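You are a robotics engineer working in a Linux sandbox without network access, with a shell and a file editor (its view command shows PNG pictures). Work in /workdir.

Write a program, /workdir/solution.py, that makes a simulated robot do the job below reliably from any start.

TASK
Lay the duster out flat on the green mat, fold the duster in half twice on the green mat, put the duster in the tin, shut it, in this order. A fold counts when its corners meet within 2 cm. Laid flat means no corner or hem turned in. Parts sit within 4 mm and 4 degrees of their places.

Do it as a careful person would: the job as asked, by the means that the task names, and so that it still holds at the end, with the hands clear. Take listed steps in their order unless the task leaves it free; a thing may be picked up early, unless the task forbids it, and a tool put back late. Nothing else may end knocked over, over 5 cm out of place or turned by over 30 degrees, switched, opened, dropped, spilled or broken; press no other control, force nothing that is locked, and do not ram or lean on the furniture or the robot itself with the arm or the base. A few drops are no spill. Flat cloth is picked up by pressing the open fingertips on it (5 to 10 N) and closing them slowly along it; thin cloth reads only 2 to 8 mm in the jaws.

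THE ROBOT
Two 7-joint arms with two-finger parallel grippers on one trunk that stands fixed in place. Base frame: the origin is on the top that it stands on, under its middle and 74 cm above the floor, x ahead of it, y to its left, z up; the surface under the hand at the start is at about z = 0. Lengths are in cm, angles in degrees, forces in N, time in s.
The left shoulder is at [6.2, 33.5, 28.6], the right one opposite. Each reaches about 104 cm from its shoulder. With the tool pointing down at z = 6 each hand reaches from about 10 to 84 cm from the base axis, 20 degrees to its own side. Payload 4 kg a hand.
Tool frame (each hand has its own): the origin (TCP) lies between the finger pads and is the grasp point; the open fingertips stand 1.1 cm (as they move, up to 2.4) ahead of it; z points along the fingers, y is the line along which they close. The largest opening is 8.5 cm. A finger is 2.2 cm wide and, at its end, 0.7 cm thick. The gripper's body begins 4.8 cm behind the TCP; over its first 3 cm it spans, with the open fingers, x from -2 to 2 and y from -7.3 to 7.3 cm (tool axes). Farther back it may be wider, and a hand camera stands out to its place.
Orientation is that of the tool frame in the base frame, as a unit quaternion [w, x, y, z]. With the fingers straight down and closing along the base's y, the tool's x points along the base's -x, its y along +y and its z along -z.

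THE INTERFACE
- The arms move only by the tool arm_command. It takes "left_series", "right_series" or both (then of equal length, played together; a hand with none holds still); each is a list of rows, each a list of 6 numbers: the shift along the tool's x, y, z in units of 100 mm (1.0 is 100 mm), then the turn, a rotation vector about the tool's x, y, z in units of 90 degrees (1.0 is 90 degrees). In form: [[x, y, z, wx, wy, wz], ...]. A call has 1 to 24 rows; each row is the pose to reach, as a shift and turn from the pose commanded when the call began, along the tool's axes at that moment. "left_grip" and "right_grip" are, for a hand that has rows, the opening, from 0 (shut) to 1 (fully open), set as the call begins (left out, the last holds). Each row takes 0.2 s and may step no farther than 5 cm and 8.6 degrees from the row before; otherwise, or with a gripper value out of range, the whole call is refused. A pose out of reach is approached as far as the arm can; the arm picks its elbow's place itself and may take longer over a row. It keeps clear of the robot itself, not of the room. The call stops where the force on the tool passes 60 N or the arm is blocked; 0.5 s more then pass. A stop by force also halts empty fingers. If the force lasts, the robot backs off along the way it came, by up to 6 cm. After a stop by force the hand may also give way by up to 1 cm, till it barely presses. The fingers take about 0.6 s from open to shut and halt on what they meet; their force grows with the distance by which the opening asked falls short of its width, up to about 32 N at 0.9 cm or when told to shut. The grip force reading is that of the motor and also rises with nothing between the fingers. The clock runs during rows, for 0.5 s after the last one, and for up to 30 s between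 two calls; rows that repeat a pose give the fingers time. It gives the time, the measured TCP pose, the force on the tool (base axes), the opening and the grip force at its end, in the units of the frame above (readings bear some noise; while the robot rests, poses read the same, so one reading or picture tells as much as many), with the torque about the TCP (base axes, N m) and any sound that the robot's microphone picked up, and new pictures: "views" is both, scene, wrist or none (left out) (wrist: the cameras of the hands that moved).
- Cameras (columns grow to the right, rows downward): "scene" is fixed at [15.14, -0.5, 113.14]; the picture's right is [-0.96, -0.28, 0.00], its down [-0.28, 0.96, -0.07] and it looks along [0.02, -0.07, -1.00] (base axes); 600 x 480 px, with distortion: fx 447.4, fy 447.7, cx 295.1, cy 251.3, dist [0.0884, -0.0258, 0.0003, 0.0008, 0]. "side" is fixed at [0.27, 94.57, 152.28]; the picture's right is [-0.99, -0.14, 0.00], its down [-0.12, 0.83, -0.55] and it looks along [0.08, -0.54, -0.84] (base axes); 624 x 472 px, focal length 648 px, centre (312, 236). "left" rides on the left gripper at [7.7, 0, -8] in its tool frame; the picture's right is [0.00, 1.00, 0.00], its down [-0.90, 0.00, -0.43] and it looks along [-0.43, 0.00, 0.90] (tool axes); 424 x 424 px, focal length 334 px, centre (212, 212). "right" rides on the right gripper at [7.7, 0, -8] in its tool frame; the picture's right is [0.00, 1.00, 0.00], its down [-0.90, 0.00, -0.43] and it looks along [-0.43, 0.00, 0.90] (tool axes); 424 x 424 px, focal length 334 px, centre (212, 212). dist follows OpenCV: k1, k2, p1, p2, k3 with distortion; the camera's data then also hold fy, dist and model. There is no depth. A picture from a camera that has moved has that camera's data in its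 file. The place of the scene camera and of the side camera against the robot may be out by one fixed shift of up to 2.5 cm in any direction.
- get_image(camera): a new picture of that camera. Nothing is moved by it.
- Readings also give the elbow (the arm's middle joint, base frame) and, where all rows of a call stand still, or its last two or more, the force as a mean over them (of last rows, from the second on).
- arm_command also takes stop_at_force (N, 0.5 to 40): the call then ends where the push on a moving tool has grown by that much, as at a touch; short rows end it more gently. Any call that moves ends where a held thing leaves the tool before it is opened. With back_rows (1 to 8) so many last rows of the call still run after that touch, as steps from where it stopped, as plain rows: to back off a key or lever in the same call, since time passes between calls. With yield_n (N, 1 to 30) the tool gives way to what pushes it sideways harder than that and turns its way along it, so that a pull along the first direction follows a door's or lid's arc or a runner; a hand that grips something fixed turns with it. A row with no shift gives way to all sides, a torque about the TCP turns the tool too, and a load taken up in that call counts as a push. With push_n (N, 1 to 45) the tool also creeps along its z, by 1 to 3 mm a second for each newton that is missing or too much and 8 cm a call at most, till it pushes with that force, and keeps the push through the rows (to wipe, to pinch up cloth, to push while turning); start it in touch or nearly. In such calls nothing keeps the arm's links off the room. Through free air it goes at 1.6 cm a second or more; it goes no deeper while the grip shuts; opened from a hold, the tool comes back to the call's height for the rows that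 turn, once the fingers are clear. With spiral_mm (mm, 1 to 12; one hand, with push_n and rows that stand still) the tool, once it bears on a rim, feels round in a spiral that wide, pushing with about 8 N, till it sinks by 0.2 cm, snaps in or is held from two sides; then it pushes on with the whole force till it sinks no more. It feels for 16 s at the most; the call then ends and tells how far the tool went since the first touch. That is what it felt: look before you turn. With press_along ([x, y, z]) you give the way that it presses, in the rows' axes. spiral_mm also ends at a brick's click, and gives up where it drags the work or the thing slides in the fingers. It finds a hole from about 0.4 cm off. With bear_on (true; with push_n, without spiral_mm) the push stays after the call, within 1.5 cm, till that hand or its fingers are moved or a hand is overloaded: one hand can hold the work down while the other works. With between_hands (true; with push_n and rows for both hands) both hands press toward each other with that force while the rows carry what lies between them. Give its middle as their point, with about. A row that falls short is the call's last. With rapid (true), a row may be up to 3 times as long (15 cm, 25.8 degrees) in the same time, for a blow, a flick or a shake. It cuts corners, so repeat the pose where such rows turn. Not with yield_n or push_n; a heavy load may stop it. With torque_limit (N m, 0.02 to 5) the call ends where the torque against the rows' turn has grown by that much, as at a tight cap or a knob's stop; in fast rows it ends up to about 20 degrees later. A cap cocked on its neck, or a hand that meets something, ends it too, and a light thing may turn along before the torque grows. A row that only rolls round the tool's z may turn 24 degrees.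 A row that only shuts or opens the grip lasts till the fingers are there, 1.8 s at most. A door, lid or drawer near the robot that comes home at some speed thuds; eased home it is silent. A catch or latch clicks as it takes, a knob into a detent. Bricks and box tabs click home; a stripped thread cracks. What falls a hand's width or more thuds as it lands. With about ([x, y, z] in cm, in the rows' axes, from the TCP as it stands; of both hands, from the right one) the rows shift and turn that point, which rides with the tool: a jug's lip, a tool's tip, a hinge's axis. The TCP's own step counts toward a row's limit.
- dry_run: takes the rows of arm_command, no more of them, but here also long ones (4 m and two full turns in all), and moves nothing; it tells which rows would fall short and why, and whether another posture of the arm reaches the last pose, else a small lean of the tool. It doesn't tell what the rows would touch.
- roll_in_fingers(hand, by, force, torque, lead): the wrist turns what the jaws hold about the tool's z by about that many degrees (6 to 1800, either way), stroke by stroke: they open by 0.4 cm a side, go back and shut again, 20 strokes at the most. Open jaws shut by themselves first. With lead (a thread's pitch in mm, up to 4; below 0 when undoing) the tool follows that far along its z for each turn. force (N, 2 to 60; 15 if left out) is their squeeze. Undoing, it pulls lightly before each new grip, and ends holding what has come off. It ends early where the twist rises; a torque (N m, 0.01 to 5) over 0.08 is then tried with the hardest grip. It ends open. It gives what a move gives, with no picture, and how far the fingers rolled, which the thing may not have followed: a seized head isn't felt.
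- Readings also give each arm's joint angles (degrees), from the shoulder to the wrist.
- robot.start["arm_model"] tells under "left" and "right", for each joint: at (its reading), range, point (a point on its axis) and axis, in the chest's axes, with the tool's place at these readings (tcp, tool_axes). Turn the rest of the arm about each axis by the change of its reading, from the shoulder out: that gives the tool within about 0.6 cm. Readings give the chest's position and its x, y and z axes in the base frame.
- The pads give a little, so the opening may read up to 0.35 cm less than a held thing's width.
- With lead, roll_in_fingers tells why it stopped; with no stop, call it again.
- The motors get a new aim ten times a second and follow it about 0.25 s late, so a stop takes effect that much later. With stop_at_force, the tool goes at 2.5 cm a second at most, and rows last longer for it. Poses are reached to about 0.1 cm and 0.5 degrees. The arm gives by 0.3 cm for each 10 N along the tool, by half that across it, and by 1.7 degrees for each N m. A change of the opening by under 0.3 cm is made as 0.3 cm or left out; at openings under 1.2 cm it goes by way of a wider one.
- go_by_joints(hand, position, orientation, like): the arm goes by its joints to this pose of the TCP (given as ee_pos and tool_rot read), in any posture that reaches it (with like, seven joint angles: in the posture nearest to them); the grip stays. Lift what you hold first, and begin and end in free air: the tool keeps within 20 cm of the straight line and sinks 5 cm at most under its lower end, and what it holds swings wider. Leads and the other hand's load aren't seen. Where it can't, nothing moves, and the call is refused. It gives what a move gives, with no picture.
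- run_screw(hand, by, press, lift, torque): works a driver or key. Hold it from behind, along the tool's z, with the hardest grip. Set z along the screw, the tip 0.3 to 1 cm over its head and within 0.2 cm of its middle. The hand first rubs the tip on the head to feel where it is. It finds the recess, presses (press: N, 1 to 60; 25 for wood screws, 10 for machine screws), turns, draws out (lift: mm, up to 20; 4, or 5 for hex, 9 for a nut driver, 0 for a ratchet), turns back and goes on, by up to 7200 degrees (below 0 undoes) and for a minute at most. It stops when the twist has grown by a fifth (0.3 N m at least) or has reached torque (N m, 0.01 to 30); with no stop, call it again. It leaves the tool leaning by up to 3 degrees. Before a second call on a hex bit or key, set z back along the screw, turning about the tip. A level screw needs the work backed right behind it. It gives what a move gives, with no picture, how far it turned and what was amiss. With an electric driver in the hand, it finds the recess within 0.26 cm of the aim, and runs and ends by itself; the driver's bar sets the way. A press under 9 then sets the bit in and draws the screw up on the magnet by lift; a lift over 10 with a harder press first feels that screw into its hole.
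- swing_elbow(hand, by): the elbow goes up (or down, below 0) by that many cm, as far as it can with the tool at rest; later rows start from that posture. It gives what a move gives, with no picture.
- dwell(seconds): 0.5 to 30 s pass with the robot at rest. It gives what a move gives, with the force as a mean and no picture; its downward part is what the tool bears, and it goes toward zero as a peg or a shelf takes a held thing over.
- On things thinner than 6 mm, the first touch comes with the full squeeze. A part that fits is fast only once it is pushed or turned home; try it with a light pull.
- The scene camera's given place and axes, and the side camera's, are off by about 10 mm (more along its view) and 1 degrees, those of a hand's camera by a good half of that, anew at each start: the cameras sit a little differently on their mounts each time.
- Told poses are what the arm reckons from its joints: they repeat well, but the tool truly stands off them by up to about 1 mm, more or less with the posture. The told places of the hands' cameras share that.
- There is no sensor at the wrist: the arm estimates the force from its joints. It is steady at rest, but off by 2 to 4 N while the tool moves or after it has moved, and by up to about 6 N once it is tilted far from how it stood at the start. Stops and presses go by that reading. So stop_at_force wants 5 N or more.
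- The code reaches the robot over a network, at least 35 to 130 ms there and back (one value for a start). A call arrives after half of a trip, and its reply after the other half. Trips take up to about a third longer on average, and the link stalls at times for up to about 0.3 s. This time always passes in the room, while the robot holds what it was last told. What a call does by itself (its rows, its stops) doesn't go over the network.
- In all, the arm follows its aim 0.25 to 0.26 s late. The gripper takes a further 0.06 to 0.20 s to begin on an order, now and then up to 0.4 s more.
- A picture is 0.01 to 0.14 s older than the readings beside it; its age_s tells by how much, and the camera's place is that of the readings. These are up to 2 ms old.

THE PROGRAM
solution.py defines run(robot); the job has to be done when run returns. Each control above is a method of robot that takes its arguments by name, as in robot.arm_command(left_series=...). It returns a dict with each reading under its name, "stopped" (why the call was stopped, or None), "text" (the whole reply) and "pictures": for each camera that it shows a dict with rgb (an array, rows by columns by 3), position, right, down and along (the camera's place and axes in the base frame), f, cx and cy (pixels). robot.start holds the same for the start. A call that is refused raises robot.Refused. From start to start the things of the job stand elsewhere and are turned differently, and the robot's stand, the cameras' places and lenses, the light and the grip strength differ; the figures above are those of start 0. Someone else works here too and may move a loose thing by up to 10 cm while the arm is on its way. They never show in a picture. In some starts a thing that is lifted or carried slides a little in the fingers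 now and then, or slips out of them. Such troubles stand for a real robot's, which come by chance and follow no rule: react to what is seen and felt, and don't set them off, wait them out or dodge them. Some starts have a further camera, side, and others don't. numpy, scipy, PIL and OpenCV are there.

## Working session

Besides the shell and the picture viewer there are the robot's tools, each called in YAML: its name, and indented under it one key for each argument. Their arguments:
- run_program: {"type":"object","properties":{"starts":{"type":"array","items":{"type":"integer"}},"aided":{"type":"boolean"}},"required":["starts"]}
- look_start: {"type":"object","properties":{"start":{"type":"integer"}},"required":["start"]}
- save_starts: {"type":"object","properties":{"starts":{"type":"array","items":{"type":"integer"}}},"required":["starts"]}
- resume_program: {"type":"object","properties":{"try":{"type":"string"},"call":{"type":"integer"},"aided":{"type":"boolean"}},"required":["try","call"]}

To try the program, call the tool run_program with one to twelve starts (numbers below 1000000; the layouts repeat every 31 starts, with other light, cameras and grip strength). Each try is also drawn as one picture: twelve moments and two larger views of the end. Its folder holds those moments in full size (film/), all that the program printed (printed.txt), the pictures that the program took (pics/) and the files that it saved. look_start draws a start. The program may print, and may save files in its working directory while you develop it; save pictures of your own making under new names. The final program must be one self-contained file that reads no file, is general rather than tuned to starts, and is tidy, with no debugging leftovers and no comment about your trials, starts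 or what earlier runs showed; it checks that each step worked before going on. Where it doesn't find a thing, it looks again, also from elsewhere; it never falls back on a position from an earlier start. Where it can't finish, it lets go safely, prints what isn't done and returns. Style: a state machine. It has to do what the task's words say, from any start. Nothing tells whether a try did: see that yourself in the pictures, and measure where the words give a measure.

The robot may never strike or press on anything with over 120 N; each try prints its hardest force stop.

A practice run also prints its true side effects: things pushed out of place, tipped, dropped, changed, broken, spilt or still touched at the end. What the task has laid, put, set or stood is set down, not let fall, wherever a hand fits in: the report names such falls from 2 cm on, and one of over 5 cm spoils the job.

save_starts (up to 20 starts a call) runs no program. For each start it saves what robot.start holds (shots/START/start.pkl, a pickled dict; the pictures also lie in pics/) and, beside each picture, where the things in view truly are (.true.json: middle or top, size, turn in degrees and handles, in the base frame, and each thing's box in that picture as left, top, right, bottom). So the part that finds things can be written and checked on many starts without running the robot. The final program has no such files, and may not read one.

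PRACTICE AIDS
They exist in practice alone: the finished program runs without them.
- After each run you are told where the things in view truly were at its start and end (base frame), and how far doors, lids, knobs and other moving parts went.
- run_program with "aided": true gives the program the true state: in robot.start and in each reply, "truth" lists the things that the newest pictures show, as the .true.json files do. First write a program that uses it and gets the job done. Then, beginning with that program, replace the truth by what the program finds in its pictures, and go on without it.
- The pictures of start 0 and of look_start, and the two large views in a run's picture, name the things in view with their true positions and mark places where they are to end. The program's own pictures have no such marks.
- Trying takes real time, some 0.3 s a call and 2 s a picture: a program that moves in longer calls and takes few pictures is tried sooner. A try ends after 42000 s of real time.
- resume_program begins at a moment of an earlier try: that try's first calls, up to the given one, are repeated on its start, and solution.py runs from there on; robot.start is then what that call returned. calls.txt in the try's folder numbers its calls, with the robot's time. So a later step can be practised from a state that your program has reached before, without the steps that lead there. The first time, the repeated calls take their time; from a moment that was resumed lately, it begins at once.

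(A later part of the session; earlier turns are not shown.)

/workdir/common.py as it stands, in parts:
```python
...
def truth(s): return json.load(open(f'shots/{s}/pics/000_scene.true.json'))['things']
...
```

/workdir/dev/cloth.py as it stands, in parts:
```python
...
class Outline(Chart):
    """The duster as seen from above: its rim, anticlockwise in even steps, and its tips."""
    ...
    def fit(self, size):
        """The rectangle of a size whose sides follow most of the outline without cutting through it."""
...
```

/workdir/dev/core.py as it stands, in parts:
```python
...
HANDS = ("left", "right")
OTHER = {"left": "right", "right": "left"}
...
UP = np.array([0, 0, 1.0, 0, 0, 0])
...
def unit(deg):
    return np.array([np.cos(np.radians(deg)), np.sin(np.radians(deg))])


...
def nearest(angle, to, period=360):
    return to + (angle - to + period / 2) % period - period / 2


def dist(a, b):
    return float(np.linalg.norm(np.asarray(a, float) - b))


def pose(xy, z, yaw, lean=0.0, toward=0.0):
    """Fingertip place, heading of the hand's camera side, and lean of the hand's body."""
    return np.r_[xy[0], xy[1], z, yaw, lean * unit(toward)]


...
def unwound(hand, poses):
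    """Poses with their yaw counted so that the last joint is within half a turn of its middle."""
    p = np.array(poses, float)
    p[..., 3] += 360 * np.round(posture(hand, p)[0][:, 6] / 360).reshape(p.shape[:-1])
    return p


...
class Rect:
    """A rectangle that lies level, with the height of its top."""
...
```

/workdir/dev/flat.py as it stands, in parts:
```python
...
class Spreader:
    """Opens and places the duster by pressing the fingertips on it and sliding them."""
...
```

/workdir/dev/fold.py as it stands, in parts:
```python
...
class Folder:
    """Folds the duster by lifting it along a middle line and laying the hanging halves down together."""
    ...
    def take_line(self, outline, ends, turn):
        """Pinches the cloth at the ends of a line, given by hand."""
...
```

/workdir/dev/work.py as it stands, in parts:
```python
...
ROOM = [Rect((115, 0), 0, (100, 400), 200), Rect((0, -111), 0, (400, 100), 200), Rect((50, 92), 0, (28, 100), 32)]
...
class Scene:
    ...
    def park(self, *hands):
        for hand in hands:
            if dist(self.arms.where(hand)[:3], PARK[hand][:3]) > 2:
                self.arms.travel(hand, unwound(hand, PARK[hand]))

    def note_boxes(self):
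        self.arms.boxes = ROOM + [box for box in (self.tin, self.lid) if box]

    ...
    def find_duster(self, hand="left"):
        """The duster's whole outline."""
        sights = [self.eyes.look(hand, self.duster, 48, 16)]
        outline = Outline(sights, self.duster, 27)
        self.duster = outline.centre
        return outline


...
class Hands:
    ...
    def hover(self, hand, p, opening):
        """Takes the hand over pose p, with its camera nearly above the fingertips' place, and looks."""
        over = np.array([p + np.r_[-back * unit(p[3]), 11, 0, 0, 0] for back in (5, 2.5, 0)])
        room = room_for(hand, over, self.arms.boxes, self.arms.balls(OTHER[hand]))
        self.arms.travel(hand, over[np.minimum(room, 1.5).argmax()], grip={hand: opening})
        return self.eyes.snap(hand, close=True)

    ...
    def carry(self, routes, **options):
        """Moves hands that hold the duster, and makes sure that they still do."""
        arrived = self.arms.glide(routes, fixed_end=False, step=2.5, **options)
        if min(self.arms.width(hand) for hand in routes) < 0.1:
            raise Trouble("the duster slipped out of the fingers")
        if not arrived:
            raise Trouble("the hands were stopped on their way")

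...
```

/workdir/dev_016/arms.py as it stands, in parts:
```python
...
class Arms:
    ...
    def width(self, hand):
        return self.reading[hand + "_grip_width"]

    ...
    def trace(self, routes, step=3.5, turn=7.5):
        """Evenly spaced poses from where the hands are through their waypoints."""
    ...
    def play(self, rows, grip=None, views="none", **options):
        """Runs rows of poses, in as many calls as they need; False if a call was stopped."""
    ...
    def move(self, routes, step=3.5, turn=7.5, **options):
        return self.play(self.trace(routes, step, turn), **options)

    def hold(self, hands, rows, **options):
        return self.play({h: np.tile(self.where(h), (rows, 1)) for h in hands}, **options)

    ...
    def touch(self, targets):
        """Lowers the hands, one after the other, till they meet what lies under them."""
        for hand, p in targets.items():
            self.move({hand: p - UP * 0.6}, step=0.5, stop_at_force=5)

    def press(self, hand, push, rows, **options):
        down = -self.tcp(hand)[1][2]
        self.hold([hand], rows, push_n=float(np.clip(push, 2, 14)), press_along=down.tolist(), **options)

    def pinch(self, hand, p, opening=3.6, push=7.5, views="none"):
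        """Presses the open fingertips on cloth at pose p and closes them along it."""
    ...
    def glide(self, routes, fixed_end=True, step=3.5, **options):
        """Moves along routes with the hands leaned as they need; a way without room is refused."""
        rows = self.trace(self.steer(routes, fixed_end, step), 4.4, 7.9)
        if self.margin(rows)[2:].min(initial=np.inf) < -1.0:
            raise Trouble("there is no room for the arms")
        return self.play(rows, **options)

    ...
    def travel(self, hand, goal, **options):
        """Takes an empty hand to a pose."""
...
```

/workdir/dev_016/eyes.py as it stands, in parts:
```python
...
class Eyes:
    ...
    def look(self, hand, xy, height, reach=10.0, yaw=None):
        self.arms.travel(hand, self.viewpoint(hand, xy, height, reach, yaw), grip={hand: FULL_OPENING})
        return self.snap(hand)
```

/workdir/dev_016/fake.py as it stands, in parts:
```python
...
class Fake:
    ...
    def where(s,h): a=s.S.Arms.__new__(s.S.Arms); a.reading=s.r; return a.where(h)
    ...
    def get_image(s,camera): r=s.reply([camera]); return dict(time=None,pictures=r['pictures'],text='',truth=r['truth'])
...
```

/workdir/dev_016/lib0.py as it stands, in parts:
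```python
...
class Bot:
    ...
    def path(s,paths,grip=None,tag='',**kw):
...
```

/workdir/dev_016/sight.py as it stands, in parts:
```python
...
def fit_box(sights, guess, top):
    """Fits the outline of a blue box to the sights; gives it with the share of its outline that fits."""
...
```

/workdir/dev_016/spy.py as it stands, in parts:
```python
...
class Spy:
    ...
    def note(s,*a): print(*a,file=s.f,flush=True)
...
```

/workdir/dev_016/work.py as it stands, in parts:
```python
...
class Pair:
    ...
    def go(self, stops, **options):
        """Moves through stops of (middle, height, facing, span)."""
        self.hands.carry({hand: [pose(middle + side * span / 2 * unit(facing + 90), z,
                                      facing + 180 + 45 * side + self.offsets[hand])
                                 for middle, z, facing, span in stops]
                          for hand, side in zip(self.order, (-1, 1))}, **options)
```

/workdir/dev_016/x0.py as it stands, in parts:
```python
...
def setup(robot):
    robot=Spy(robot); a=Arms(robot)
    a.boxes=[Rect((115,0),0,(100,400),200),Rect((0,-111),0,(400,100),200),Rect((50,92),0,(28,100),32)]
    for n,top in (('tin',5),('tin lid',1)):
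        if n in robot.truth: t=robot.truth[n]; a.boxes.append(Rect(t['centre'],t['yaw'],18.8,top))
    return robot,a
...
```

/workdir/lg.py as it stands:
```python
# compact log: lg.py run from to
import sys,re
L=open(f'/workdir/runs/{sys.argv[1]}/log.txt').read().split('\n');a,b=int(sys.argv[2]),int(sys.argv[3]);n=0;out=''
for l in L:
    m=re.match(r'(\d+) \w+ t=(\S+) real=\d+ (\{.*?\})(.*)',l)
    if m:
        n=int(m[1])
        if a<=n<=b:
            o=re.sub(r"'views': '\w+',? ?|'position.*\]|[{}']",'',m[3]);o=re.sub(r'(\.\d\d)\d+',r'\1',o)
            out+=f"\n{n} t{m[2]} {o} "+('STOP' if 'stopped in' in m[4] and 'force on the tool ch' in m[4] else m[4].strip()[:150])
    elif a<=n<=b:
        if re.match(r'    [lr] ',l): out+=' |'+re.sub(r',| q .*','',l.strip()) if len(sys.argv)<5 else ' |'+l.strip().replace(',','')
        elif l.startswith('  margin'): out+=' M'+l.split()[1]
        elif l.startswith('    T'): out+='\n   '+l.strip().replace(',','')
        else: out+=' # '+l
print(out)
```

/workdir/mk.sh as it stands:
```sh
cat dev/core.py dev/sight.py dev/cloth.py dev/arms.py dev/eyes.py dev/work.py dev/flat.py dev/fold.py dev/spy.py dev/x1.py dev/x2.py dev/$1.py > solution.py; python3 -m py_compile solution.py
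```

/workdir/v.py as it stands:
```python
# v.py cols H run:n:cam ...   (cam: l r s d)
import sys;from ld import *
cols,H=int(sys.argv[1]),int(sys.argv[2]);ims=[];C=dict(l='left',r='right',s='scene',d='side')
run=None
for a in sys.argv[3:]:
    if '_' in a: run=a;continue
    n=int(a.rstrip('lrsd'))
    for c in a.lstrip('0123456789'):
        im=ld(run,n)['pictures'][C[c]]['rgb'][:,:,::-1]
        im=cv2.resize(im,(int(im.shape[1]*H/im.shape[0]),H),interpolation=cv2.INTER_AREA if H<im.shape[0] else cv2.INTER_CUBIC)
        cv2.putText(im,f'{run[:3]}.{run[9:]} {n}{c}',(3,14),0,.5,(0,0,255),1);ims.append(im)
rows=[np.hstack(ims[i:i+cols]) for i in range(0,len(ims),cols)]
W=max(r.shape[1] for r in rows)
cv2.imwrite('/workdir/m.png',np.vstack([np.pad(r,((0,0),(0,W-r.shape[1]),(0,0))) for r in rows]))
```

```bash
cd /workdir; cat > dev/e10.py <<'E'
def see(robot,sc,hand='right'):
    sc.park(OTHER[hand]); sc.duster=np.array(robot.truth['duster']['centre'][:2]) if sc.duster is None else sc.duster
    return sc.find_duster(hand)
def run(robot):
    robot,a,e,sc,H=setup(robot); S=Spreader(H); F=Folder(H)
    try:
        if sc.mat is None:
            sc.mat=Rect((15,17),0,(36.6,37.6),.2); sc.tin=Rect((50,-26),40,18.6,5); sc.lid=Rect((27.8,-41.8),12,18.8,1.5); sc.note_boxes()
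        o=see(robot,sc); sq=o.fit((14.2,28))
        d=unit(nearest(sq.yaw,0,180))
        F.opening,F.push=4.5,8.5
        F.take_line(o,dict(right=sq.centre-5*d,left=sq.centre+5*d),0)
        robot.note('MARK lift')
        F.go([(F.middle+[0,0],2,F.along,0)],grip=dict(left=0,right=0),views='wrist')
        F.go([(F.middle,15,F.along,0)],views='both')
        F.go([(np.array([24,23]),15,0,10)],views='both')
        robot.note('MARK lay')
        F.go([(np.array([24,5-s]),z,0,l) for s,z,l in ((-14,11.5,15),(-7,5.5,20),(0,1.3,25))],views='both')
        a.hold(HANDS,4,grip=dict(left=2.5,right=2.5),views='both')
        a.glide({h:a.where(h)+[0,-4,9,0,0,0] for h in HANDS},fixed_end=False,views='both')
        sc.duster=np.array([24,10]); o=see(robot,sc); robot.note('MARK folded',o.area/784)
        sq=o.fit((14.2,14.2)); out=nearest(sq.yaw,-90,90); tin=sc.tin
        fw=nearest(tin.yaw,out,90)
        p=unwound('right',pose(sq.centre+4.6*unit(out),1.0,out+90)); a.travel('right',p+7*UP,grip=dict(right=4.5)); a.move({'right':p+3*UP})
        a.pinch('right',p,4.5,8.5,'wrist'); robot.note('MARK picked')
        H.carry({'right':[p+UP]},grip=dict(right=0))
        H.carry({'right':[p+np.r_[-4*unit(out),8,0,0,0],p+np.r_[-8*unit(out),19,0,0,0]]},views='both')
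        y=p[3]+fw-out; a.boxes=list(ROOM)
        P=lambda s,z,l:pose(tin.centre+s*unit(fw),z,y,l,fw)
        H.carry({'right':[P(-6.5,20,0)]},views='both'); a.hold(['right'],3)
        H.carry({'right':[P(-6.5,13,0),P(-3.5,10,4),P(0.5,6,8),P(3.2,2.0,10)]},views='both')
        a.hold(['right'],4,grip=dict(right=2.8),views='wrist'); a.move({'right':P(4,14,10)}); sc.note_boxes()
        sights=[e.look('right',tin.centre,36,12,yaw) for yaw in (y,y+180)]
        for s in ([sights[0]],[sights[1]],sights):
            b,q=fit_box(s,tin,5.0); robot.note('tin',b.centre,b.yaw,b.size,q,robot.truth.get('tin'))
        tin=b; robot.note('MARK in tin')
        sights=[e.look('right',sc.lid.centre,33,12,yaw) for yaw in (-10,-170)]
        for s in ([sights[0]],[sights[1]],sights):
            b,q=fit_box(s,sc.lid,1.5); robot.note('lid',b.centre,b.yaw,b.size,q,robot.truth.get('tin lid'))
        lid=b; turn=nearest(tin.yaw-lid.yaw,0,90); a.boxes=list(ROOM)+[tin]
        p=unwound('right',pose(lid.centre,1.9,nearest(lid.yaw,0,90))); a.travel('right',p+9*UP,grip=dict(right=5.5),views='wrist')
        a.move({'right':p+UP},views='wrist'); a.move({'right':p},step=.5,stop_at_force=6); a.hold(['right'],5,grip=dict(right=0),views='wrist')
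        q=pose(tin.centre,1.9,p[3]+turn)
        a.move({'right':p+9*UP},step=2,views='both'); a.move({'right':q+9*UP},step=2.5,turn=5,views='both'); robot.note('MARK over')
        a.move({'right':q+6*UP},step=1,views='wrist'); a.move({'right':q+3*UP},step=.5,stop_at_force=8,views='wrist'); robot.note(a.reading['text'])
        a.press('right',10,5,views='wrist'); robot.note(a.reading['text'])
        a.hold(['right'],4,grip=dict(right=5.5)); a.move({'right':q+20*UP},views='both'); robot.note(robot.truth)
    except Trouble as t:
        robot.note('TROUBLE',t); print(t); robot.get_image(camera='scene')
E
sh mk.sh e10; V=1 python3 dev/fake.py 35 26.5 12.4 0 14 28; python3 lg.py fake_start35 0 100 | grep -v '^   T' | cut -c1-200
```

```text
51 2 0.6 [('r', [28, -42, 3, 12, 0, 0], 6.7, -1)]
52 0 0.5 [('r', [28, -42, 3, 12, 0, 0], 6.4, -1)]
52 1 0.4 [('r', [28, -42, 2, 12, 0, 0], 6.0, -1)]
52 2 0.4 [('r', [28, -42, 2, 12, 0, 0], 5.7, -1)]
53 0 0.4 [('r', [28, -42, 2, 12, 0, 0], 5.7, -1)]
53 1 0.4 [('r', [28, -42, 2, 12, 0, 0], 5.7, -1)]
53 2 0.4 [('r', [28, -42, 2, 12, 0, 0], 5.7, -1)]
53 3 0.4 [('r', [28, -42, 2, 12, 0, 0], 5.7, -1)]
53 4 0.4 [('r', [28, -42, 2, 12, 0, 0], 5.7, -1)]
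54 0 0.7 [('r', [28, -42, 4, 12, 0, 0], 7.5, 0)]
57 5 0.7 [('r', [48, -23, 5, 40, 0, 0], 0.7, 30)]
57 6 0.3 [('r', [48, -23, 5, 40, 0, 0], 0.3, 29)]
58 0 0.3 [('r', [48, -23, 5, 40, 0, 0], 0.3, 29)]
58 1 0.3 [('r', [48, -23, 5, 40, 0, 0], 0.3, 29)]
58 2 0.3 [('r', [48, -23, 5, 40, 0, 0], 0.3, 29)]
58 3 0.3 [('r', [48, -23, 5, 40, 0, 0], 0.3, 29)]
58 4 0.3 [('r', [48, -23, 5, 40, 0, 0], 0.3, 29)]
59 0 0.3 [('r', [48, -23, 5, 40, 0, 0], 0.3, 29)]
59 1 0.3 [('r', [48, -23, 5, 40, 0, 0], 0.3, 29)]
59 2 0.3 [('r', [48, -23, 5, 40, 0, 0], 0.3, 29)]
59 3 0.3 [('r', [48, -23, 5, 40, 0, 0], 0.3, 29)]
sim 123 cpu 15

1 t4.2   |l [34.99 33.85 28.77] F [0.0 0.0 0.0] w 8.52 0.2
2 t8.4   |l [20.0 62.0 28.3] F [0.0 0.0 0.0] w 8.52 0.2 M4.7
3 t13.4 right_grip: 1.0  |r [22.07 14.96 37.85] F [0.0 0.0 0.0] w 8.5 0.1
4 t14.2   |r [22.07 14.96 37.85] F [0.0 0.0 0.0] w 8.5 0.1
5 t17.8 right_grip: 0.42  |r [20.04 13.68 23.76] F [0.0 0.0 0.0] w 3.6 0.1
6 t21.4 right_grip: 0.42  |r [18.02 12.39 9.65] F [0.0 0.0 0.0] w 3.6 0.1
7 t22.2   |r [18.02 12.39 9.65] F [0.0 0.0 0.0] w 3.6 0.1
8 t26.2 left_grip: 0.42  |l [34.98 12.39 9.65] F [0.0 0.0 0.0] w 3.6 0.2
9 t27.0   |l [34.98 12.39 9.65] F [0.0 0.0 0.0] w 3.6 0.2
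10 t28.0   |r [21.02 12.39 5.65] F [0.0 0.0 0.0] w 3.6 0.1
11 t29.0 right_grip: 0.52  |r [21.02 12.39 3.65] F [0.0 0.0 0.0] w 4.5 0.1
12 t30.4 stop_at_force: 5  |r [21.02 12.39 2.55] F [0.0 0.0 0.0] w 4.5 0.1
13 t31.6 push_n: 8.5  |r [21.02 12.39 2.55] F [0.0 0.0 0.0] w 4.5 0.1
14 t33.4 right_grip: 0.0, push_n: 8.5  |r [21.02 12.39 2.55] F [0.0 0.0 0.0] w 0.22 0.1
15 t34.4   |l [31.98 12.39 5.65] F [0.0 0.0 0.0] w 3.6 0.2
16 t35.4 left_grip: 0.52  |l [31.98 12.39 3.65] F [0.0 0.0 0.0] w 4.5 0.2
17 t36.8 stop_at_force: 5  |l [31.98 12.39 2.55] F [0.0 0.0 0.0] w 4.5 0.2
18 t38.0 push_n: 8.5  |l [31.98 12.39 2.55] F [0.0 0.0 0.0] w 4.5 0.2
19 t39.8 left_grip: 0.0, push_n: 8.5  |l [31.98 12.39 2.55] F [0.0 0.0 0.0] w 0.22 0.2
20 t40.6 left_grip: 0.0, right_grip: 0.0  |l [31.98 12.39 4.25] F [0.0 0.0 0.0] w 0.22 0.2 |r [21.02 12.39 4.25] F [0.0 0.0 0.0] w 0.22 0.1
21 t42.4   |l [31.98 12.39 17.25] F [0.0 0.0 0.0] w 0.22 0.2 |r [21.02 12.39 17.25] F [0.0 0.0 0.0] w 0.22 0.1
22 t44.0   |l [29.48 22.6 17.22] F [0.0 0.0 0.0] w 0.22 0.2 |r [18.52 22.6 17.22] F [0.0 0.0 0.0] w 0.22 0.1
23 t47.0   |l [29.46 4.04 3.34] F [0.0 0.0 0.0] w 0.22 0.2 |r [18.52 4.96 3.55] F [0.0 0.0 0.0] w 0.22 0.1
24 t48.4 left_grip: 0.29, right_grip: 0.29  |l [29.46 4.04 3.34] F [0.0 0.0 0.0] w 2.5 0.2 |r [18.52 4.96 3.55] F [0.0 0.0 0.0] w 2.5 0.1
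25 t49.6   |l [29.46 0.04 12.34] F [0.0 0.0 0.0] w 2.5 0.2 |r [18.52 0.96 12.55] F [0.0 0.0 0.0] w 2.5 0.1
26 t54.0   |l [20.0 62.0 28.3] F [0.0 0.0 0.0] w 2.5 0.2 M5.5
27 t56.4 right_grip: 1.0  |r [28.94 8.68 37.85] F [0.0 0.0 0.0] w 8.5 0.1
28 t57.2   |r [28.94 8.68 37.85] F [0.0 0.0 0.0] w 8.5 0.1
29 t62.6 right_grip: 0.52  |r [23.93 6.35 10.3] F [0.0 0.0 0.0] w 4.5 0.1
30 t63.6   |r [23.93 6.35 6.3] F [0.0 0.0 0.0] w 4.5 0.1
31 t64.6 right_grip: 0.52  |r [23.93 6.35 4.3] F [0.0 0.0 0.0] w 4.5 0.1
32 t66.0 stop_at_force: 5  |r [23.93 6.35 2.7] F [0.0 0.0 0.0] w 4.5 0.1
33 t67.2 push_n: 8.5  |r [23.93 6.35 2.7] F [0.0 0.0 0.0] w 4.5 0.1
34 t69.0 right_grip: 0.0, push_n: 8.5  |r [23.93 6.35 2.7] F [0.0 0.0 0.0] w 0.22 0.1
35 t69.8 right_grip: 0.0  |r [23.93 6.35 4.3] F [0.0 0.0 0.0] w 0.22 0.1 M7.6
36 t72.2   |r [23.88 14.35 22.3] F [0.0 0.0 0.0] w 0.22 0.1
37 t76.2   |r [45.82 -21.02 22.3] F [0.0 0.0 0.0] w 0.22 0.1
38 t77.4   |r [45.82 -21.02 22.3] F [0.0 0.0 0.0] w 0.22 0.1 M3.0
39 t80.0   |r [52.31 -28.76 4.27] F [0.0 0.0 0.0] w 0.22 0.1
40 t81.4 right_grip: 0.32  |r [52.31 -28.76 4.27] F [0.0 0.0 0.0] w 2.8 0.1
41 t82.8   |r [52.83 -29.37 16.27] F [0.0 0.0 0.0] w 2.8 0.1
42 t84.2 right_grip: 1.0  |r [46.49 -29.51 25.85] F [0.0 0.0 0.0] w 8.5 0.1
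43 t85.0   |r [46.49 -29.51 25.85] F [0.0 0.0 0.0] w 8.5 0.1
44 t90.0 right_grip: 1.0  |r [51.28 -21.21 25.85] F [0.0 0.0 0.0] w 8.5 0.1
45 t90.8   |r [51.28 -21.21 25.85] F [0.0 0.0 0.0] w 8.5 0.1
46 t94.2 right_grip: 1.0  |r [27.86 -41.82 24.01] F [0.0 0.0 0.0] w 8.5 0.1
47 t95.0   |r [27.86 -41.82 24.01] F [0.0 0.0 0.0] w 8.5 0.1
48 t100.0 right_grip: 1.0  |r [22.05 -43.34 25.56] F [0.0 0.0 0.0] w 8.5 0.1
49 t100.8   |r [22.05 -43.34 25.56] F [0.0 0.0 0.0] w 8.5 0.1
50 t106.2 right_grip: 0.64  |r [27.8 -41.8 13.2] F [0.0 0.0 0.0] w 5.5 0.1
51 t107.4   |r [27.8 -41.8 5.2] F [0.0 0.0 0.0] w 5.5 0.1
52 t108.6 stop_at_force: 6  |r [27.8 -41.8 4.2] F [0.0 0.0 0.0] w 5.5 0.1 M0.4
53 t110.2 right_grip: 0.0  |r [27.8 -41.8 4.2] F [0.0 0.0 0.0] w 2.5 0.1
54 t111.8   |r [27.8 -41.8 13.2] F [0.0 0.0 0.0] w 2.5 0.1
55 t114.8   |r [48.1 -23.09 13.2] F [0.0 0.0 0.0] w 2.5 0.1
56 t116.2   |r [48.1 -23.09 10.2] F [0.0 0.0 0.0] w 2.5 0.1
57 t118.2 stop_at_force: 8  |r [48.1 -23.09 7.2] F [0.0 0.0 0.0] w 2.5 0.1
58 t119.8 push_n: 10.0  |r [48.1 -23.09 7.2] F [0.0 0.0 0.0] w 2.5 0.1
59 t121.2 right_grip: 0.64  |r [48.1 -23.09 7.2] F [0.0 0.0 0.0] w 5.5 0.1
60 t122.8   |r [48.1 -23.09 24.2] F [0.0 0.0 0.0] w 5.5 0.1
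```

resume_program:
  try: "017_start35"
  call: 121
  aided: true

```text
start 35: the program ran to its end; ended at 411 s after 59 calls; force stops 0; side effects: none; picture: runs/018_start35/film.png
truly, at the start (base frame, cm): duster middle [9.5, -15.5, 1.7], its own corners [[5.4, -13.0, 0.1], [11.1, -24.6, 0.6], [14.1, -25.8, 0.5], [13.3, -2.4, 0.1]], 39% lying open; green mat top [15.0, 17.0, 0.2], turned -90.0 degrees; tin top [41.3, -15.0, 0.4], turned -140.0 degrees; tin middle [41.3, -15.0, 2.5], turned -140.0 degrees; tin lid middle [27.8, -41.8, 1.8], turned -78.0 degrees
truly, at the end (base frame, cm): duster middle [47.8, -21.9, 2.7], its own corners [[43.7, -22.2, 1.1], [43.1, -16.5, 4.4], [39.7, -14.6, 3.2], [40.3, -25.6, 0.8]], 30% lying open; green mat top [15.0, 17.0, 0.2], turned -90.0 degrees; tin middle [50.2, -25.7, 2.5], turned -140.0 degrees; tin lid middle [50.4, -25.9, 6.5], turned -50.0 degrees; red battery cover middle [17.5, 64.0, 2.4], turned -90.0 degrees; inner frame middle [17.5, 64.0, 2.4], turned -90.0 degrees; keypad phone leaflet middle [43.4, 64.0, 13.3], turned -90.0 degrees; new screen middle [24.0, 46.5, 1.3], turned -90.0 degrees; screen rest middle [23.5, 46.5, 0.6], turned -90.0 degrees; yellow scrap tray middle [8.0, 45.5, 1.3], turned -90.0 degrees
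```

```bash
cd /workdir; python3 lg.py 018_start35 0 100 | cut -c1-420; grep -n "sound\|click\|thud" runs/018_start35/log.txt | head
```

```text
   T [[20.6 -0.8 1.8] [21.1 -1.2 0.3] [19.5 25.9 0.3] [19.5 26.1 0.5]] top 2.1 open 0.51
1 t287.9 right_grip: 1.0  |r [31.5 11.01 37.86] F [-0.8 -1.3 0.9] w 8.53 0.1
2 t288.7   |r [31.46 11.03 37.84] F [-0.8 -1.3 0.9] w 8.53 0.0
   T [[20.6 -0.8 1.8] [21.1 -1.2 0.3] [19.5 25.9 0.3] [19.5 26.1 0.5]] top 2.1 open 0.51 M7.3
3 t291.2 right_grip: 0.42  |r [18.15 12.36 9.7] F [0.0 0.2 0.2] w 3.6 0.1
4 t292.0   |r [18.18 12.35 9.73] F [0.0 0.1 0.1] w 3.6 0.0
   T [[20.6 -0.8 1.8] [21.1 -1.2 0.3] [19.5 25.9 0.3] [19.5 26.1 0.5]] top 2.1 open 0.51
5 t296.6 hand: left,   |l [35.2 12.74 18.21] F [-0.4 -0.4 1.1] w 2.48 0.0
6 t297.8 left_grip: 0.42  |l [35.11 12.71 9.67] F [-0.5 0.0 -0.5] w 3.56 0.1
7 t298.7   |l [35.1 12.71 9.69] F [-0.2 -0.1 -0.7] w 3.56 0.0
   T [[20.6 -0.8 1.8] [21.1 -1.2 0.3] [19.5 25.9 0.3] [19.5 26.1 0.5]] top 2.1 open 0.51
8 t299.7   |r [21.21 12.37 5.63] F [0.4 0.7 -2.0] w 3.6 0.0
9 t301.0 right_grip: 0.52  |r [21.23 12.33 3.66] F [-0.2 0.9 0.3] w 4.46 0.1
   T [[20.6 -0.8 1.8] [21.1 -1.2 0.3] [19.5 25.9 0.3] [19.5 26.1 0.5]] top 2.1 open 0.51
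10 t302.5 stop_at_force: 5 STOP |r [21.22 12.34 2.83] F [2.2 -0.8 -1.0] w 4.46 0.1
11 t303.7 push_n: 8.8  |r [21.23 12.47 2.72] F [2.0 -2.3 10.0] w 4.61 3.0
12 t310.3 right_grip: 0.0, push_n: 8.8  |r [21.23 12.62 2.98] F [1.9 2.9 8.5] w 0.29 6.4
   T [[18.9 1.4 1.6] [21.1 -1.2 0.3] [19.5 25.9 0.3] [18.6 24.7 0.5]] top 2.6 open 0.5
13 t311.3   |l [32.2 12.67 5.65] F [-0.3 1.4 0.9] w 3.56 0.0
14 t312.4 left_grip: 0.52  |l [32.16 12.64 3.68] F [0.3 0.7 0.6] w 4.46 0.0
   T [[18.9 1.4 1.6] [21.1 -1.2 0.3] [19.5 25.9 0.3] [18.6 24.7 0.5]] top 2.6 open 0.5
15 t313.9 stop_at_force: 5 STOP |l [32.12 12.57 2.74] F [1.3 -1.0 2.2] w 4.46 0.0
16 t315.1 push_n: 9.1  |l [32.13 12.56 2.7] F [0.3 -0.9 8.7] w 4.46 1.2
17 t318.3 left_grip: 0.0, push_n: 9.1  |l [32.21 12.45 2.93] F [-0.1 -1.9 8.1] w 0.79 29.9
   T [[20.5 1.3 1.7] [21.9 -1.5 0.3] [20.7 25.9 0.3] [20.3 24.9 0.5]] top 4.0 open 0.46 # MARK lift
18 t319.1 left_grip: 0.0, right_grip: 0.0  |l [32.15 12.49 3.84] F [-0.6 0.5 1.3] w 0.76 28.4 |r [21.26 12.74 4.24] F [1.6 0.3 -1.8] w 0.29 5.7
   T [[20.7 1.3 1.7] [22.1 -1.5 0.3] [20.7 25.9 0.3] [20.3 24.9 0.5]] top 3.1 open 0.46
19 t321.2   |l [32.15 12.45 17.34] F [0.3 0.0 0.4] w 0.76 28.0 |r [21.18 12.66 17.21] F [1.4 1.0 -1.5] w 0.29 5.5
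   T [[21.3 10.3 3.3] [29.6 7.6 0.3] [28.0 18.2 0.3] [20.1 14.0 2.4]] top 16.2 open 0.14
20 t323.0   |l [29.54 22.57 17.18] F [-1.1 0.0 -0.1] w 0.76 27.7 |r [18.54 22.57 17.17] F [2.4 -2.3 -1.7] w 0.29 5.4
   T [[18.4 20.8 3.3] [30.9 17.2 0.3] [27.9 17.2 0.3] [17.1 24.7 2.5]] top 16.1 open 0.14 # MARK lay M2.0
21 t327.1   |l [29.42 4.04 3.4] F [-2.4 0.7 1.3] w 0.76 28.3 |r [18.58 4.71 3.61] F [2.9 2.4 -0.5] w 0.29 6.3
   T [[18.0 16.8 0.3] [31.2 17.2 0.3] [28.1 17.8 0.3] [16.2 15.7 0.4]] top 3.5 open 0.33
22 t328.8 left_grip: 0.29, right_grip: 0.29  |l [29.5 4.03 3.31] F [-0.4 0.0 1.5] w 2.48 0.0 |r [18.53 4.69 3.6] F [0.6 2.0 -1.1] w 2.48 0.0
   T [[17.9 16.8 0.3] [31.2 17.2 0.3] [28.1 17.8 0.3] [16.2 15.9 0.4]] top 3.6 open 0.34
23 t330.1   |l [29.46 0.04 12.39] F [0.7 -0.1 1.6] w 2.48 0.0 |r [18.58 0.59 12.55] F [0.1 -0.2 -0.9] w 2.48 0.1
   T [[17.9 16.8 0.3] [31.2 17.2 0.3] [28.1 17.8 0.3] [16.2 16.0 0.4]] top 3.5 open 0.34 M2.4
24 t334.8   |l [20.0 61.95 28.43] F [-0.8 -0.3 0.5] w 2.48 0.1 M5.5
25 t337.3 right_grip: 1.0  |r [28.45 7.49 37.86] F [2.5 -0.1 -1.8] w 8.53 0.0
26 t338.3   |r [28.47 7.49 37.85] F [2.7 0.0 -1.6] w 8.53 0.0
   T [[17.9 16.8 0.3] [31.2 17.2 0.3] [28.1 17.8 0.3] [16.2 16.0 0.4]] top 3.5 open 0.34 # MARK folded 0.34991071428571435 M8.9
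27 t343.0 right_grip: 0.52  |r [24.48 5.57 10.33] F [0.0 0.2 -1.8] w 4.54 0.0
28 t344.0   |r [24.42 5.62 6.21] F [-0.9 -1.1 0.0] w 4.54 0.0
29 t344.9 right_grip: 0.52  |r [24.52 5.61 4.36] F [-0.4 -2.2 -1.9] w 4.54 0.0
   T [[17.9 16.8 0.3] [31.2 17.2 0.3] [28.1 17.8 0.3] [16.2 16.0 0.4]] top 3.5 open 0.34
30 t346.3 stop_at_force: 5  |r [24.5 5.66 2.75] F [-0.1 -0.2 -1.1] w 4.54 0.1
31 t348.0 push_n: 7.5  |r [24.48 5.86 2.54] F [-0.7 -0.8 7.9] w 4.36 1.7
32 t351.2 right_grip: 0.0, push_n: 7.5  |r [24.48 5.86 2.8] F [0.1 1.3 6.0] w 0.29 30.6
   T [[17.9 16.6 0.3] [31.2 17.2 0.3] [28.1 17.8 0.3] [16.9 15.3 0.7]] top 3.3 open 0.31 # MARK picked
33 t352.2 right_grip: 0.0  |r [24.48 5.36 3.82] F [1.7 -1.7 -0.8] w 0.29 30.6 M7.2
34 t354.8   |r [23.5 13.66 22.33] F [1.6 2.2 -1.6] w 0.29 31.1
   T [[18.0 11.7 7.9] [25.2 8.9 0.3] [31.8 18.1 2.0] [16.0 14.5 10.4]] top 21.3 open 0.15 M10.6
35 t358.8   |r [46.23 -20.8 22.11] F [0.6 -0.8 -0.7] w 0.29 30.8
   T [[45.1 -26.7 8.0] [43.7 -16.3 2.5] [42.4 -16.0 1.3] [41.7 -25.9 9.8]] top 21.1 open 0.11
36 t360.1   |r [46.21 -20.76 22.14] F [0.5 -0.9 -0.6] w 0.29 30.9 M2.5
37 t362.7   |r [52.81 -28.37 4.22] F [-1.2 -2.8 0.1] w 0.29 30.8
   T [[44.0 -22.5 1.4] [43.4 -17.1 3.2] [39.7 -15.5 1.9] [40.7 -25.4 1.2]] top 6.1 open 0.28
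38 t364.3 right_grip: 0.32  |r [52.77 -28.38 4.22] F [-0.7 -2.4 -0.1] w 2.77 0.0
   T [[43.9 -22.4 1.3] [43.7 -17.3 2.8] [40.3 -15.9 0.5] [40.5 -25.4 0.9]] top 6.1 open 0.28
39 t365.9   |r [53.26 -29.2 16.32] F [-0.5 -2.7 -1.4] w 2.77 0.0
40 t367.5 right_grip: 1.0  |r [46.94 -29.3 25.89] F [1.3 -0.9 0.5] w 8.53 0.1
41 t368.3   |r [46.97 -29.29 25.85] F [1.3 -1.0 0.5] w 8.53 0.1
   T [[43.9 -22.4 1.3] [43.7 -17.3 2.8] [40.3 -15.9 0.4] [40.5 -25.5 0.9]] top 6.0 open 0.29 M5.1
42 t373.4 right_grip: 1.0  |r [51.74 -20.88 25.86] F [-1.0 -0.4 -1.3] w 8.53 0.0
43 t374.2   |r [51.75 -20.9 25.89] F [-1.0 -0.4 -1.3] w 8.53 0.0
   T [[43.9 -22.4 1.3] [43.7 -17.3 2.8] [40.3 -15.9 0.4] [40.5 -25.5 0.9]] top 6.0 open 0.29 # tin [ 50.35969358 -25.93235311] 40.80992358153927 [19.2988644 19.2988644] 0.875 {'name': 'tin', 'centre': [50.3, -25.9, 2.5], 'size': [18.6, 18.6, 5.0], 'yaw': -140.0, 'tilt': 0, 'foot_top_z': [0.0, 5.0]} # tin [ 50.46015926 -25.86174516] 40.786721660565156 [19.26181194 19.26181194] 0.8333333333333334 {'name': 'tin', 'centr
44 t377.9 right_grip: 1.0  |r [27.93 -42.04 24.16] F [2.2 -0.2 -0.9] w 8.53 0.0
45 t378.7   |r [27.94 -42.02 24.16] F [1.6 0.6 -0.6] w 8.53 0.0
   T [[43.9 -22.4 1.3] [43.7 -17.3 2.8] [40.3 -15.9 0.4] [40.5 -25.5 0.9]] top 6.0 open 0.29
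46 t385.6 hand: right,   |r [22.2 -43.58 25.52] F [0.8 -0.3 -2.2] w 8.53 0.1
47 t386.5 right_grip: 1.0  |r [22.18 -43.57 25.62] F [0.7 0.0 -1.9] w 8.53 0.1
48 t387.3   |r [22.18 -43.57 25.62] F [0.8 0.0 -1.9] w 8.53 0.1
   T [[43.9 -22.4 1.3] [43.7 -17.3 2.8] [40.3 -15.9 0.4] [40.5 -25.5 0.9]] top 6.0 open 0.29 # lid [ 27.97160566 -41.83827265] 12.409078625581751 [19.18289665 19.18289665] 1.0 {'name': 'tin lid', 'centre': [27.8, -41.8, 1.8], 'size': [18.8, 18.8, 3.5], 'yaw': -78.0, 'tilt': 0, 'foot_top_z': [0.0, 3.5]} # lid [ 27.81673722 -41.88704677] 12.328564536351108 [19.07364853 19.07364853] 1.0 {'name': 'tin lid', 'centre': [27
49 t392.9 right_grip: 0.64  |r [27.92 -41.84 13.15] F [1.6 0.1 -1.5] w 5.51 0.1
   T [[43.9 -22.4 1.3] [43.7 -17.3 2.8] [40.3 -15.9 0.4] [40.5 -25.5 0.9]] top 6.0 open 0.29 M0.6
50 t394.2   |r [27.96 -41.78 5.17] F [0.3 -0.7 -0.5] w 5.51 0.0
   T [[43.9 -22.4 1.3] [43.7 -17.3 2.8] [40.3 -15.9 0.4] [40.5 -25.5 0.9]] top 6.0 open 0.29 M0.5
51 t395.2 stop_at_force: 6  |r [27.88 -41.88 4.25] F [1.9 -1.0 -0.8] w 5.51 0.0 M0.4
52 t397.4 right_grip: 0.0  |r [27.89 -41.89 4.26] F [1.3 -0.5 -0.9] w 2.74 30.5
   T [[43.9 -22.4 1.3] [43.7 -17.3 2.8] [40.3 -15.9 0.4] [40.5 -25.5 0.9]] top 6.0 open 0.29 M0.7
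53 t399.1   |r [28.01 -41.91 13.2] F [-0.4 -1.2 -1.7] w 2.74 31.1
   T [[43.9 -22.4 1.3] [43.7 -17.3 2.8] [40.3 -15.9 0.4] [40.5 -25.5 0.9]] top 6.0 open 0.29 M3.5
54 t402.3   |r [50.42 -25.83 13.14] F [1.0 -1.0 -2.8] w 2.74 30.8
   T [[43.9 -22.4 1.3] [43.7 -17.3 2.8] [40.3 -15.9 0.4] [40.5 -25.5 0.9]] top 6.0 open 0.29 # MARK over
55 t403.6   |r [50.36 -25.95 10.24] F [2.7 -0.2 -2.4] w 2.74 31.0
   T [[43.9 -22.4 1.2] [43.5 -16.9 3.4] [40.6 -15.5 0.8] [40.4 -25.5 0.9]] top 6.2 open 0.29 M0.3
56 t404.9 stop_at_force: 8 STOP |r [50.45 -25.91 9.77] F [1.8 0.0 0.6] w 2.74 31.0
   T [[43.7 -22.2 1.1] [43.1 -16.5 4.5] [39.7 -14.7 3.0] [40.3 -25.6 0.8]] top 6.6 open 0.3 # time: 404.9 # left_ee_pos: [20.01, 61.92, 28.41] # left_tool_rot: [-0.001, 0.866, 0.5, -0.001] # left_wrist_force: [-0.6, -0.4, 1.3] # left_wrist_torque: [0.0, 0.13, -0.17] # left_grip_width: 2.48 # left_finger_force: 0.0 # left_joint angles: [41.5, -14.6, 93.5, 108.8, 15.7, 71.0, -13.1] # left_elbow: [-0.69, 40.52, 69.5] # 
57 t406.6 push_n: 10.0  |r [50.44 -25.9 9.74] F [0.6 0.0 8.2] w 2.74 31.0
   T [[43.7 -22.2 1.1] [43.1 -16.5 4.6] [39.5 -14.6 3.6] [40.3 -25.6 0.8]] top 6.6 open 0.3 # time: 406.6 # left_ee_pos: [20.01, 61.93, 28.41] # left_tool_rot: [-0.001, 0.866, 0.5, -0.001] # left_wrist_force: [-0.5, -0.5, 1.3] # left_mean force: [-0.53, -0.47, 1.32] # left_wrist_torque: [0.02, 0.13, -0.16] # left_grip_width: 2.48 # left_finger_force: 0.0 # left_joint angles: [41.5, -14.6, 93.5, 108.8, 15.7, 71.0, -13
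58 t408.8 right_grip: 0.64  |r [50.44 -25.91 9.76] F [2.8 -1.5 0.4] w 5.47 0.0
59 t410.6   |r [50.42 -25.95 23.8] F [-0.6 0.3 -5.0] w 5.47 0.0
   T [[43.7 -22.2 1.1] [43.1 -16.5 4.4] [39.7 -14.6 3.2] [40.3 -25.6 0.8]] top 6.6 open 0.3 # {'duster': {'name': 'duster', 'centre': [47.8, -21.9, 2.7], 'corners': [[54.1, -28.3, 1.4], [48.2, -12.2, 3.7], [39.7, -14.6, 3.2], [48.5, -34.3, 0.5]], 'top_z': 6.6, 'own_corners': [[43.7, -22.2, 1.1], [43.1, -16.5, 4.4], [39.7, -14.6, 3.2], [40.3, -25.6, 0.8]], 'lies_open': 0.3}, 'green mat': {'name': 'green mat', 'top': [
```

```bash
cd /workdir; ls runs/018_start35/*.pkl | tr '\n' ' ' | sed 's/runs.018_start35.//g'
```

```text
r000.pkl r002.pkl r004.pkl r007.pkl r009.pkl r012.pkl r014.pkl r017.pkl r018.pkl r019.pkl r020.pkl r021.pkl r022.pkl r023.pkl r026.pkl r029.pkl r032.pkl r034.pkl r035.pkl r037.pkl r038.pkl r041.pkl r043.pkl r045.pkl r048.pkl r049.pkl r050.pkl r052.pkl r053.pkl r054.pkl r055.pkl r056.pkl r057.pkl r059.pkl 
```

```bash
cd /workdir; grep real= runs/018_start35/log.txt | tail -1; python3 v.py 5 380 018_start35 12r 17l 19lr 21l 26r 32r 34r 34s 41r 49r 52r 54r 57r 59r
```

```text
59 arm_ t=410.6 real=1268 {'views': 'both'}  
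```

View /workdir/m.png

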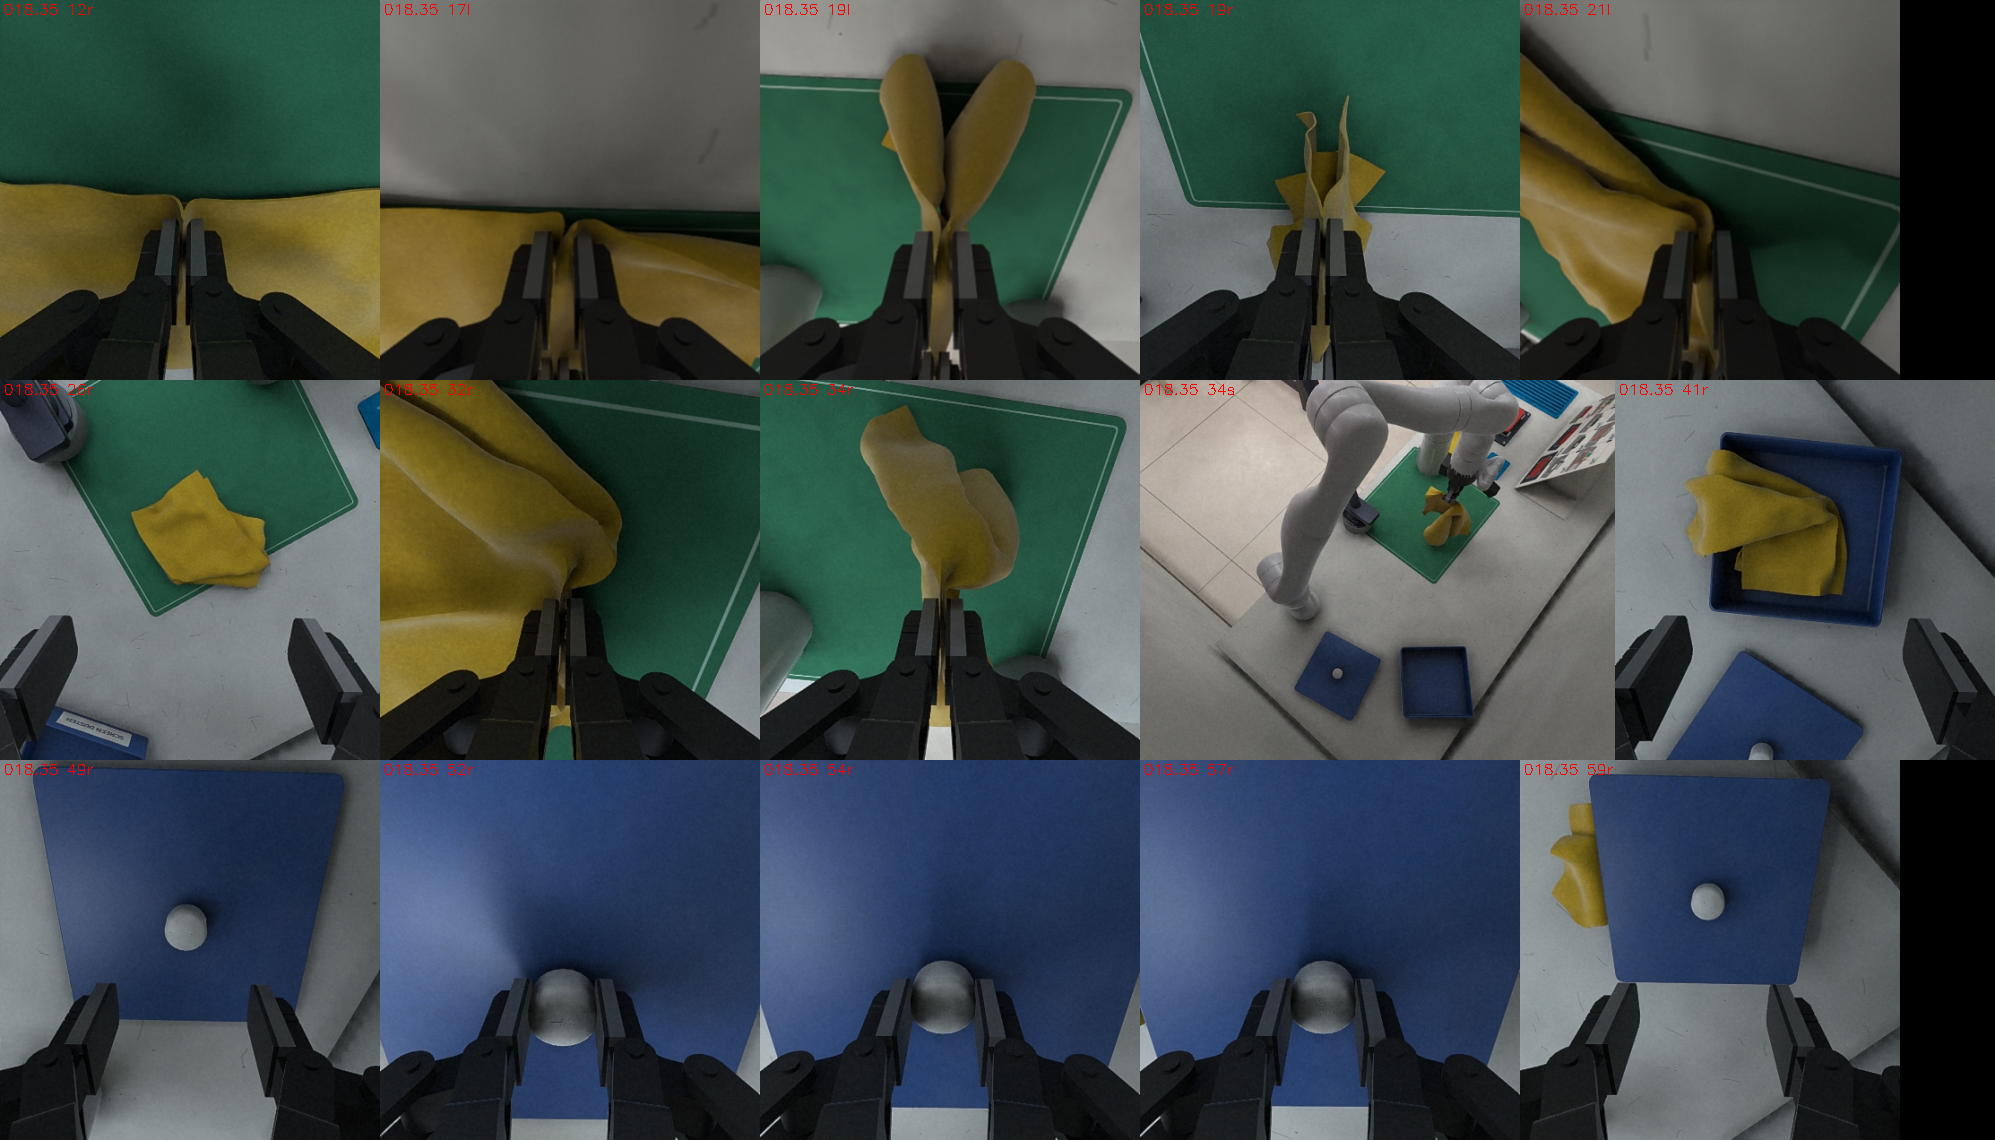

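```bash
cd /workdir; cat >> dev/x2.py <<'E'
def runno(): return int(os.path.basename(os.getcwd())[:3]) if 'fake' not in os.getcwd() else int(os.environ.get('RUN',0))
def see(robot,sc,hand='right'):
    sc.park(OTHER[hand]); sc.duster=np.array(robot.truth['duster']['centre'][:2]) if sc.duster is None else sc.duster
    return sc.find_duster(hand)
E
cat > dev/e11.py <<'E'
def hem_at(H,p,y,opening):
    o=Outline([H.hover('right',p,opening)],p[:2],9); r=o.rim[o.open]; r=r[(abs(r[:,1]-y)<2)&(r[:,0]<p[0]+3)]
    H.arms.robot.note('hem',r[:,0].mean(),r[:,0].std()); return r[:,0].mean()
def finish(robot,a,sc,H,F,full=True):
    w=a.where('right'); a.move({'right':w+UP},grip=dict(right=0),views='wrist')
    if not full:
        a.move({'right':w+6*UP},views='both'); return
    p=unwound('left',pose((31.6,12.5),0.5,0,14,0)); a.travel('left',p+np.r_[3,0,7,0,0,0],grip=dict(left=4.5)); a.move({'left':p+3*UP}); a.pinch('left',p,4.5,8,'wrist')
    here={h:a.where(h) for h in HANDS}; F.span=dist(here['left'][:2],here['right'][:2]); F.middle=(here['left'][:2]+here['right'][:2])/2; F.along=0; F.yaws={h:here[h][3] for h in HANDS}; F.apart=14
    F.go([(F.middle,2,0,0)],grip=dict(left=0,right=0)); F.go([(F.middle,15,0,0)],views='both')
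    F.go([(np.array([24,23]),15,0,10)]); F.go([(np.array([24,5-s]),z,0,l) for s,z,l in ((-14,11.5,15),(-7,5.5,20),(0,1.3,25))],views='both')
    a.hold(HANDS,4,grip=dict(left=2.5,right=2.5)); a.glide({h:a.where(h)+[0,-4,9,0,0,0] for h in HANDS},fixed_end=False,views='both')
def run(robot):
    robot,a,e,sc,H=setup(robot); S=Spreader(H); F=Folder(H); var=runno()-19; R='right'
    try:
        if sc.mat is None: sc.mat=Rect((15,17),0,(36.6,37.6),.2)
        if var==0:
            p=unwound(R,pose((21.6,12.5),.3,90,4,180)); p[0]=hem_at(H,p,12.5,4.0)+1.6
            a.move({R:p+3*UP}); a.pinch(R,p,4.0,7.5,'wrist'); finish(robot,a,sc,H,F,a.width(R)>.15)
        if var==1:
            p=unwound(R,pose((22,12.5),.4,180)); x=hem_at(H,p,12.5,8.0); p[0]=x+2.2
            a.move({R:[p+3*UP,p+1.8*UP]}); a.touch({R:p+UP}); a.press(R,5,3); w=a.where(R)
            a.play(a.trace({R:w+[1.0,0,0,0,0,0]},0.4),push_n=5.0,press_along=[0,0,1],views='wrist'); a.move({R:p+np.r_[3,0,5,0,0,0]},grip=dict(right=4.0),views='wrist')
            p=unwound(R,pose((x+0.3+1.06,12.5),.55,180,14,180)); a.move({R:p+3*UP},views='wrist'); a.pinch(R,p,4.0,7.5,'wrist'); finish(robot,a,sc,H,F,a.width(R)>.15)
        if var==2:
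            p=unwound(R,pose((31.6,12.5),.5,180)); a.travel(R,p+7*UP,grip=dict(right=4.5)); a.move({R:p+3*UP}); a.pinch(R,p,4.5,8)
            H.carry({R:p+UP},grip=dict(right=0)); H.carry({R:p+np.r_[18,0,2,0,0,0]},views='both'); H.carry({R:p+np.r_[18,0,.5,0,0,0]}); a.hold([R],4,grip=dict(right=4.5)); a.move({R:p+np.r_[18,0,9,0,0,0]},views='both')
            p=unwound(R,pose((40,12.5),.3,180)); p[0]=hem_at(H,p,12.5,4.5)+2; a.move({R:p+3*UP}); a.pinch(R,p,4.5,8,'wrist'); finish(robot,a,sc,H,F,False)
        if var==3:
            p=unwound(R,pose((22,12.5),.4,180)); p[0]=hem_at(H,p,12.5,7.0)+0.8
            a.move({R:p+3*UP}); a.pinch(R,p+.5*UP,7.0,14,'wrist'); finish(robot,a,sc,H,F,False)
    except Trouble as t:
        robot.note('TROUBLE',t); print(t); robot.get_image(camera='scene')
E
sh mk.sh e11; for r in 19 20 21 22; do RUN=$r V=1 python3 dev/fake.py 35 26.5 12.4 0 14 28 | tail -4; grep "hem\|TROUB" runs/fake_start35/log.txt; done
```

```text
sim 40 cpu 3
hem 19.5 0.0
1 49 0.5 [('r', [27, 12, 11, 180, 0, 0], 15.2, 46)]
4 0 0.5 [('r', [27, 12, 11, 180, 0, 0], 15.2, 46)]
sim 48 cpu 6
hem 19.5 0.0
sim 34 cpu 2
hem 37.5 0.0
1 49 0.5 [('r', [27, 12, 11, 180, 0, 0], 15.2, 46)]
4 0 0.5 [('r', [27, 12, 11, 180, 0, 0], 15.2, 46)]
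sim 21 cpu 3
hem 19.5 0.0
```

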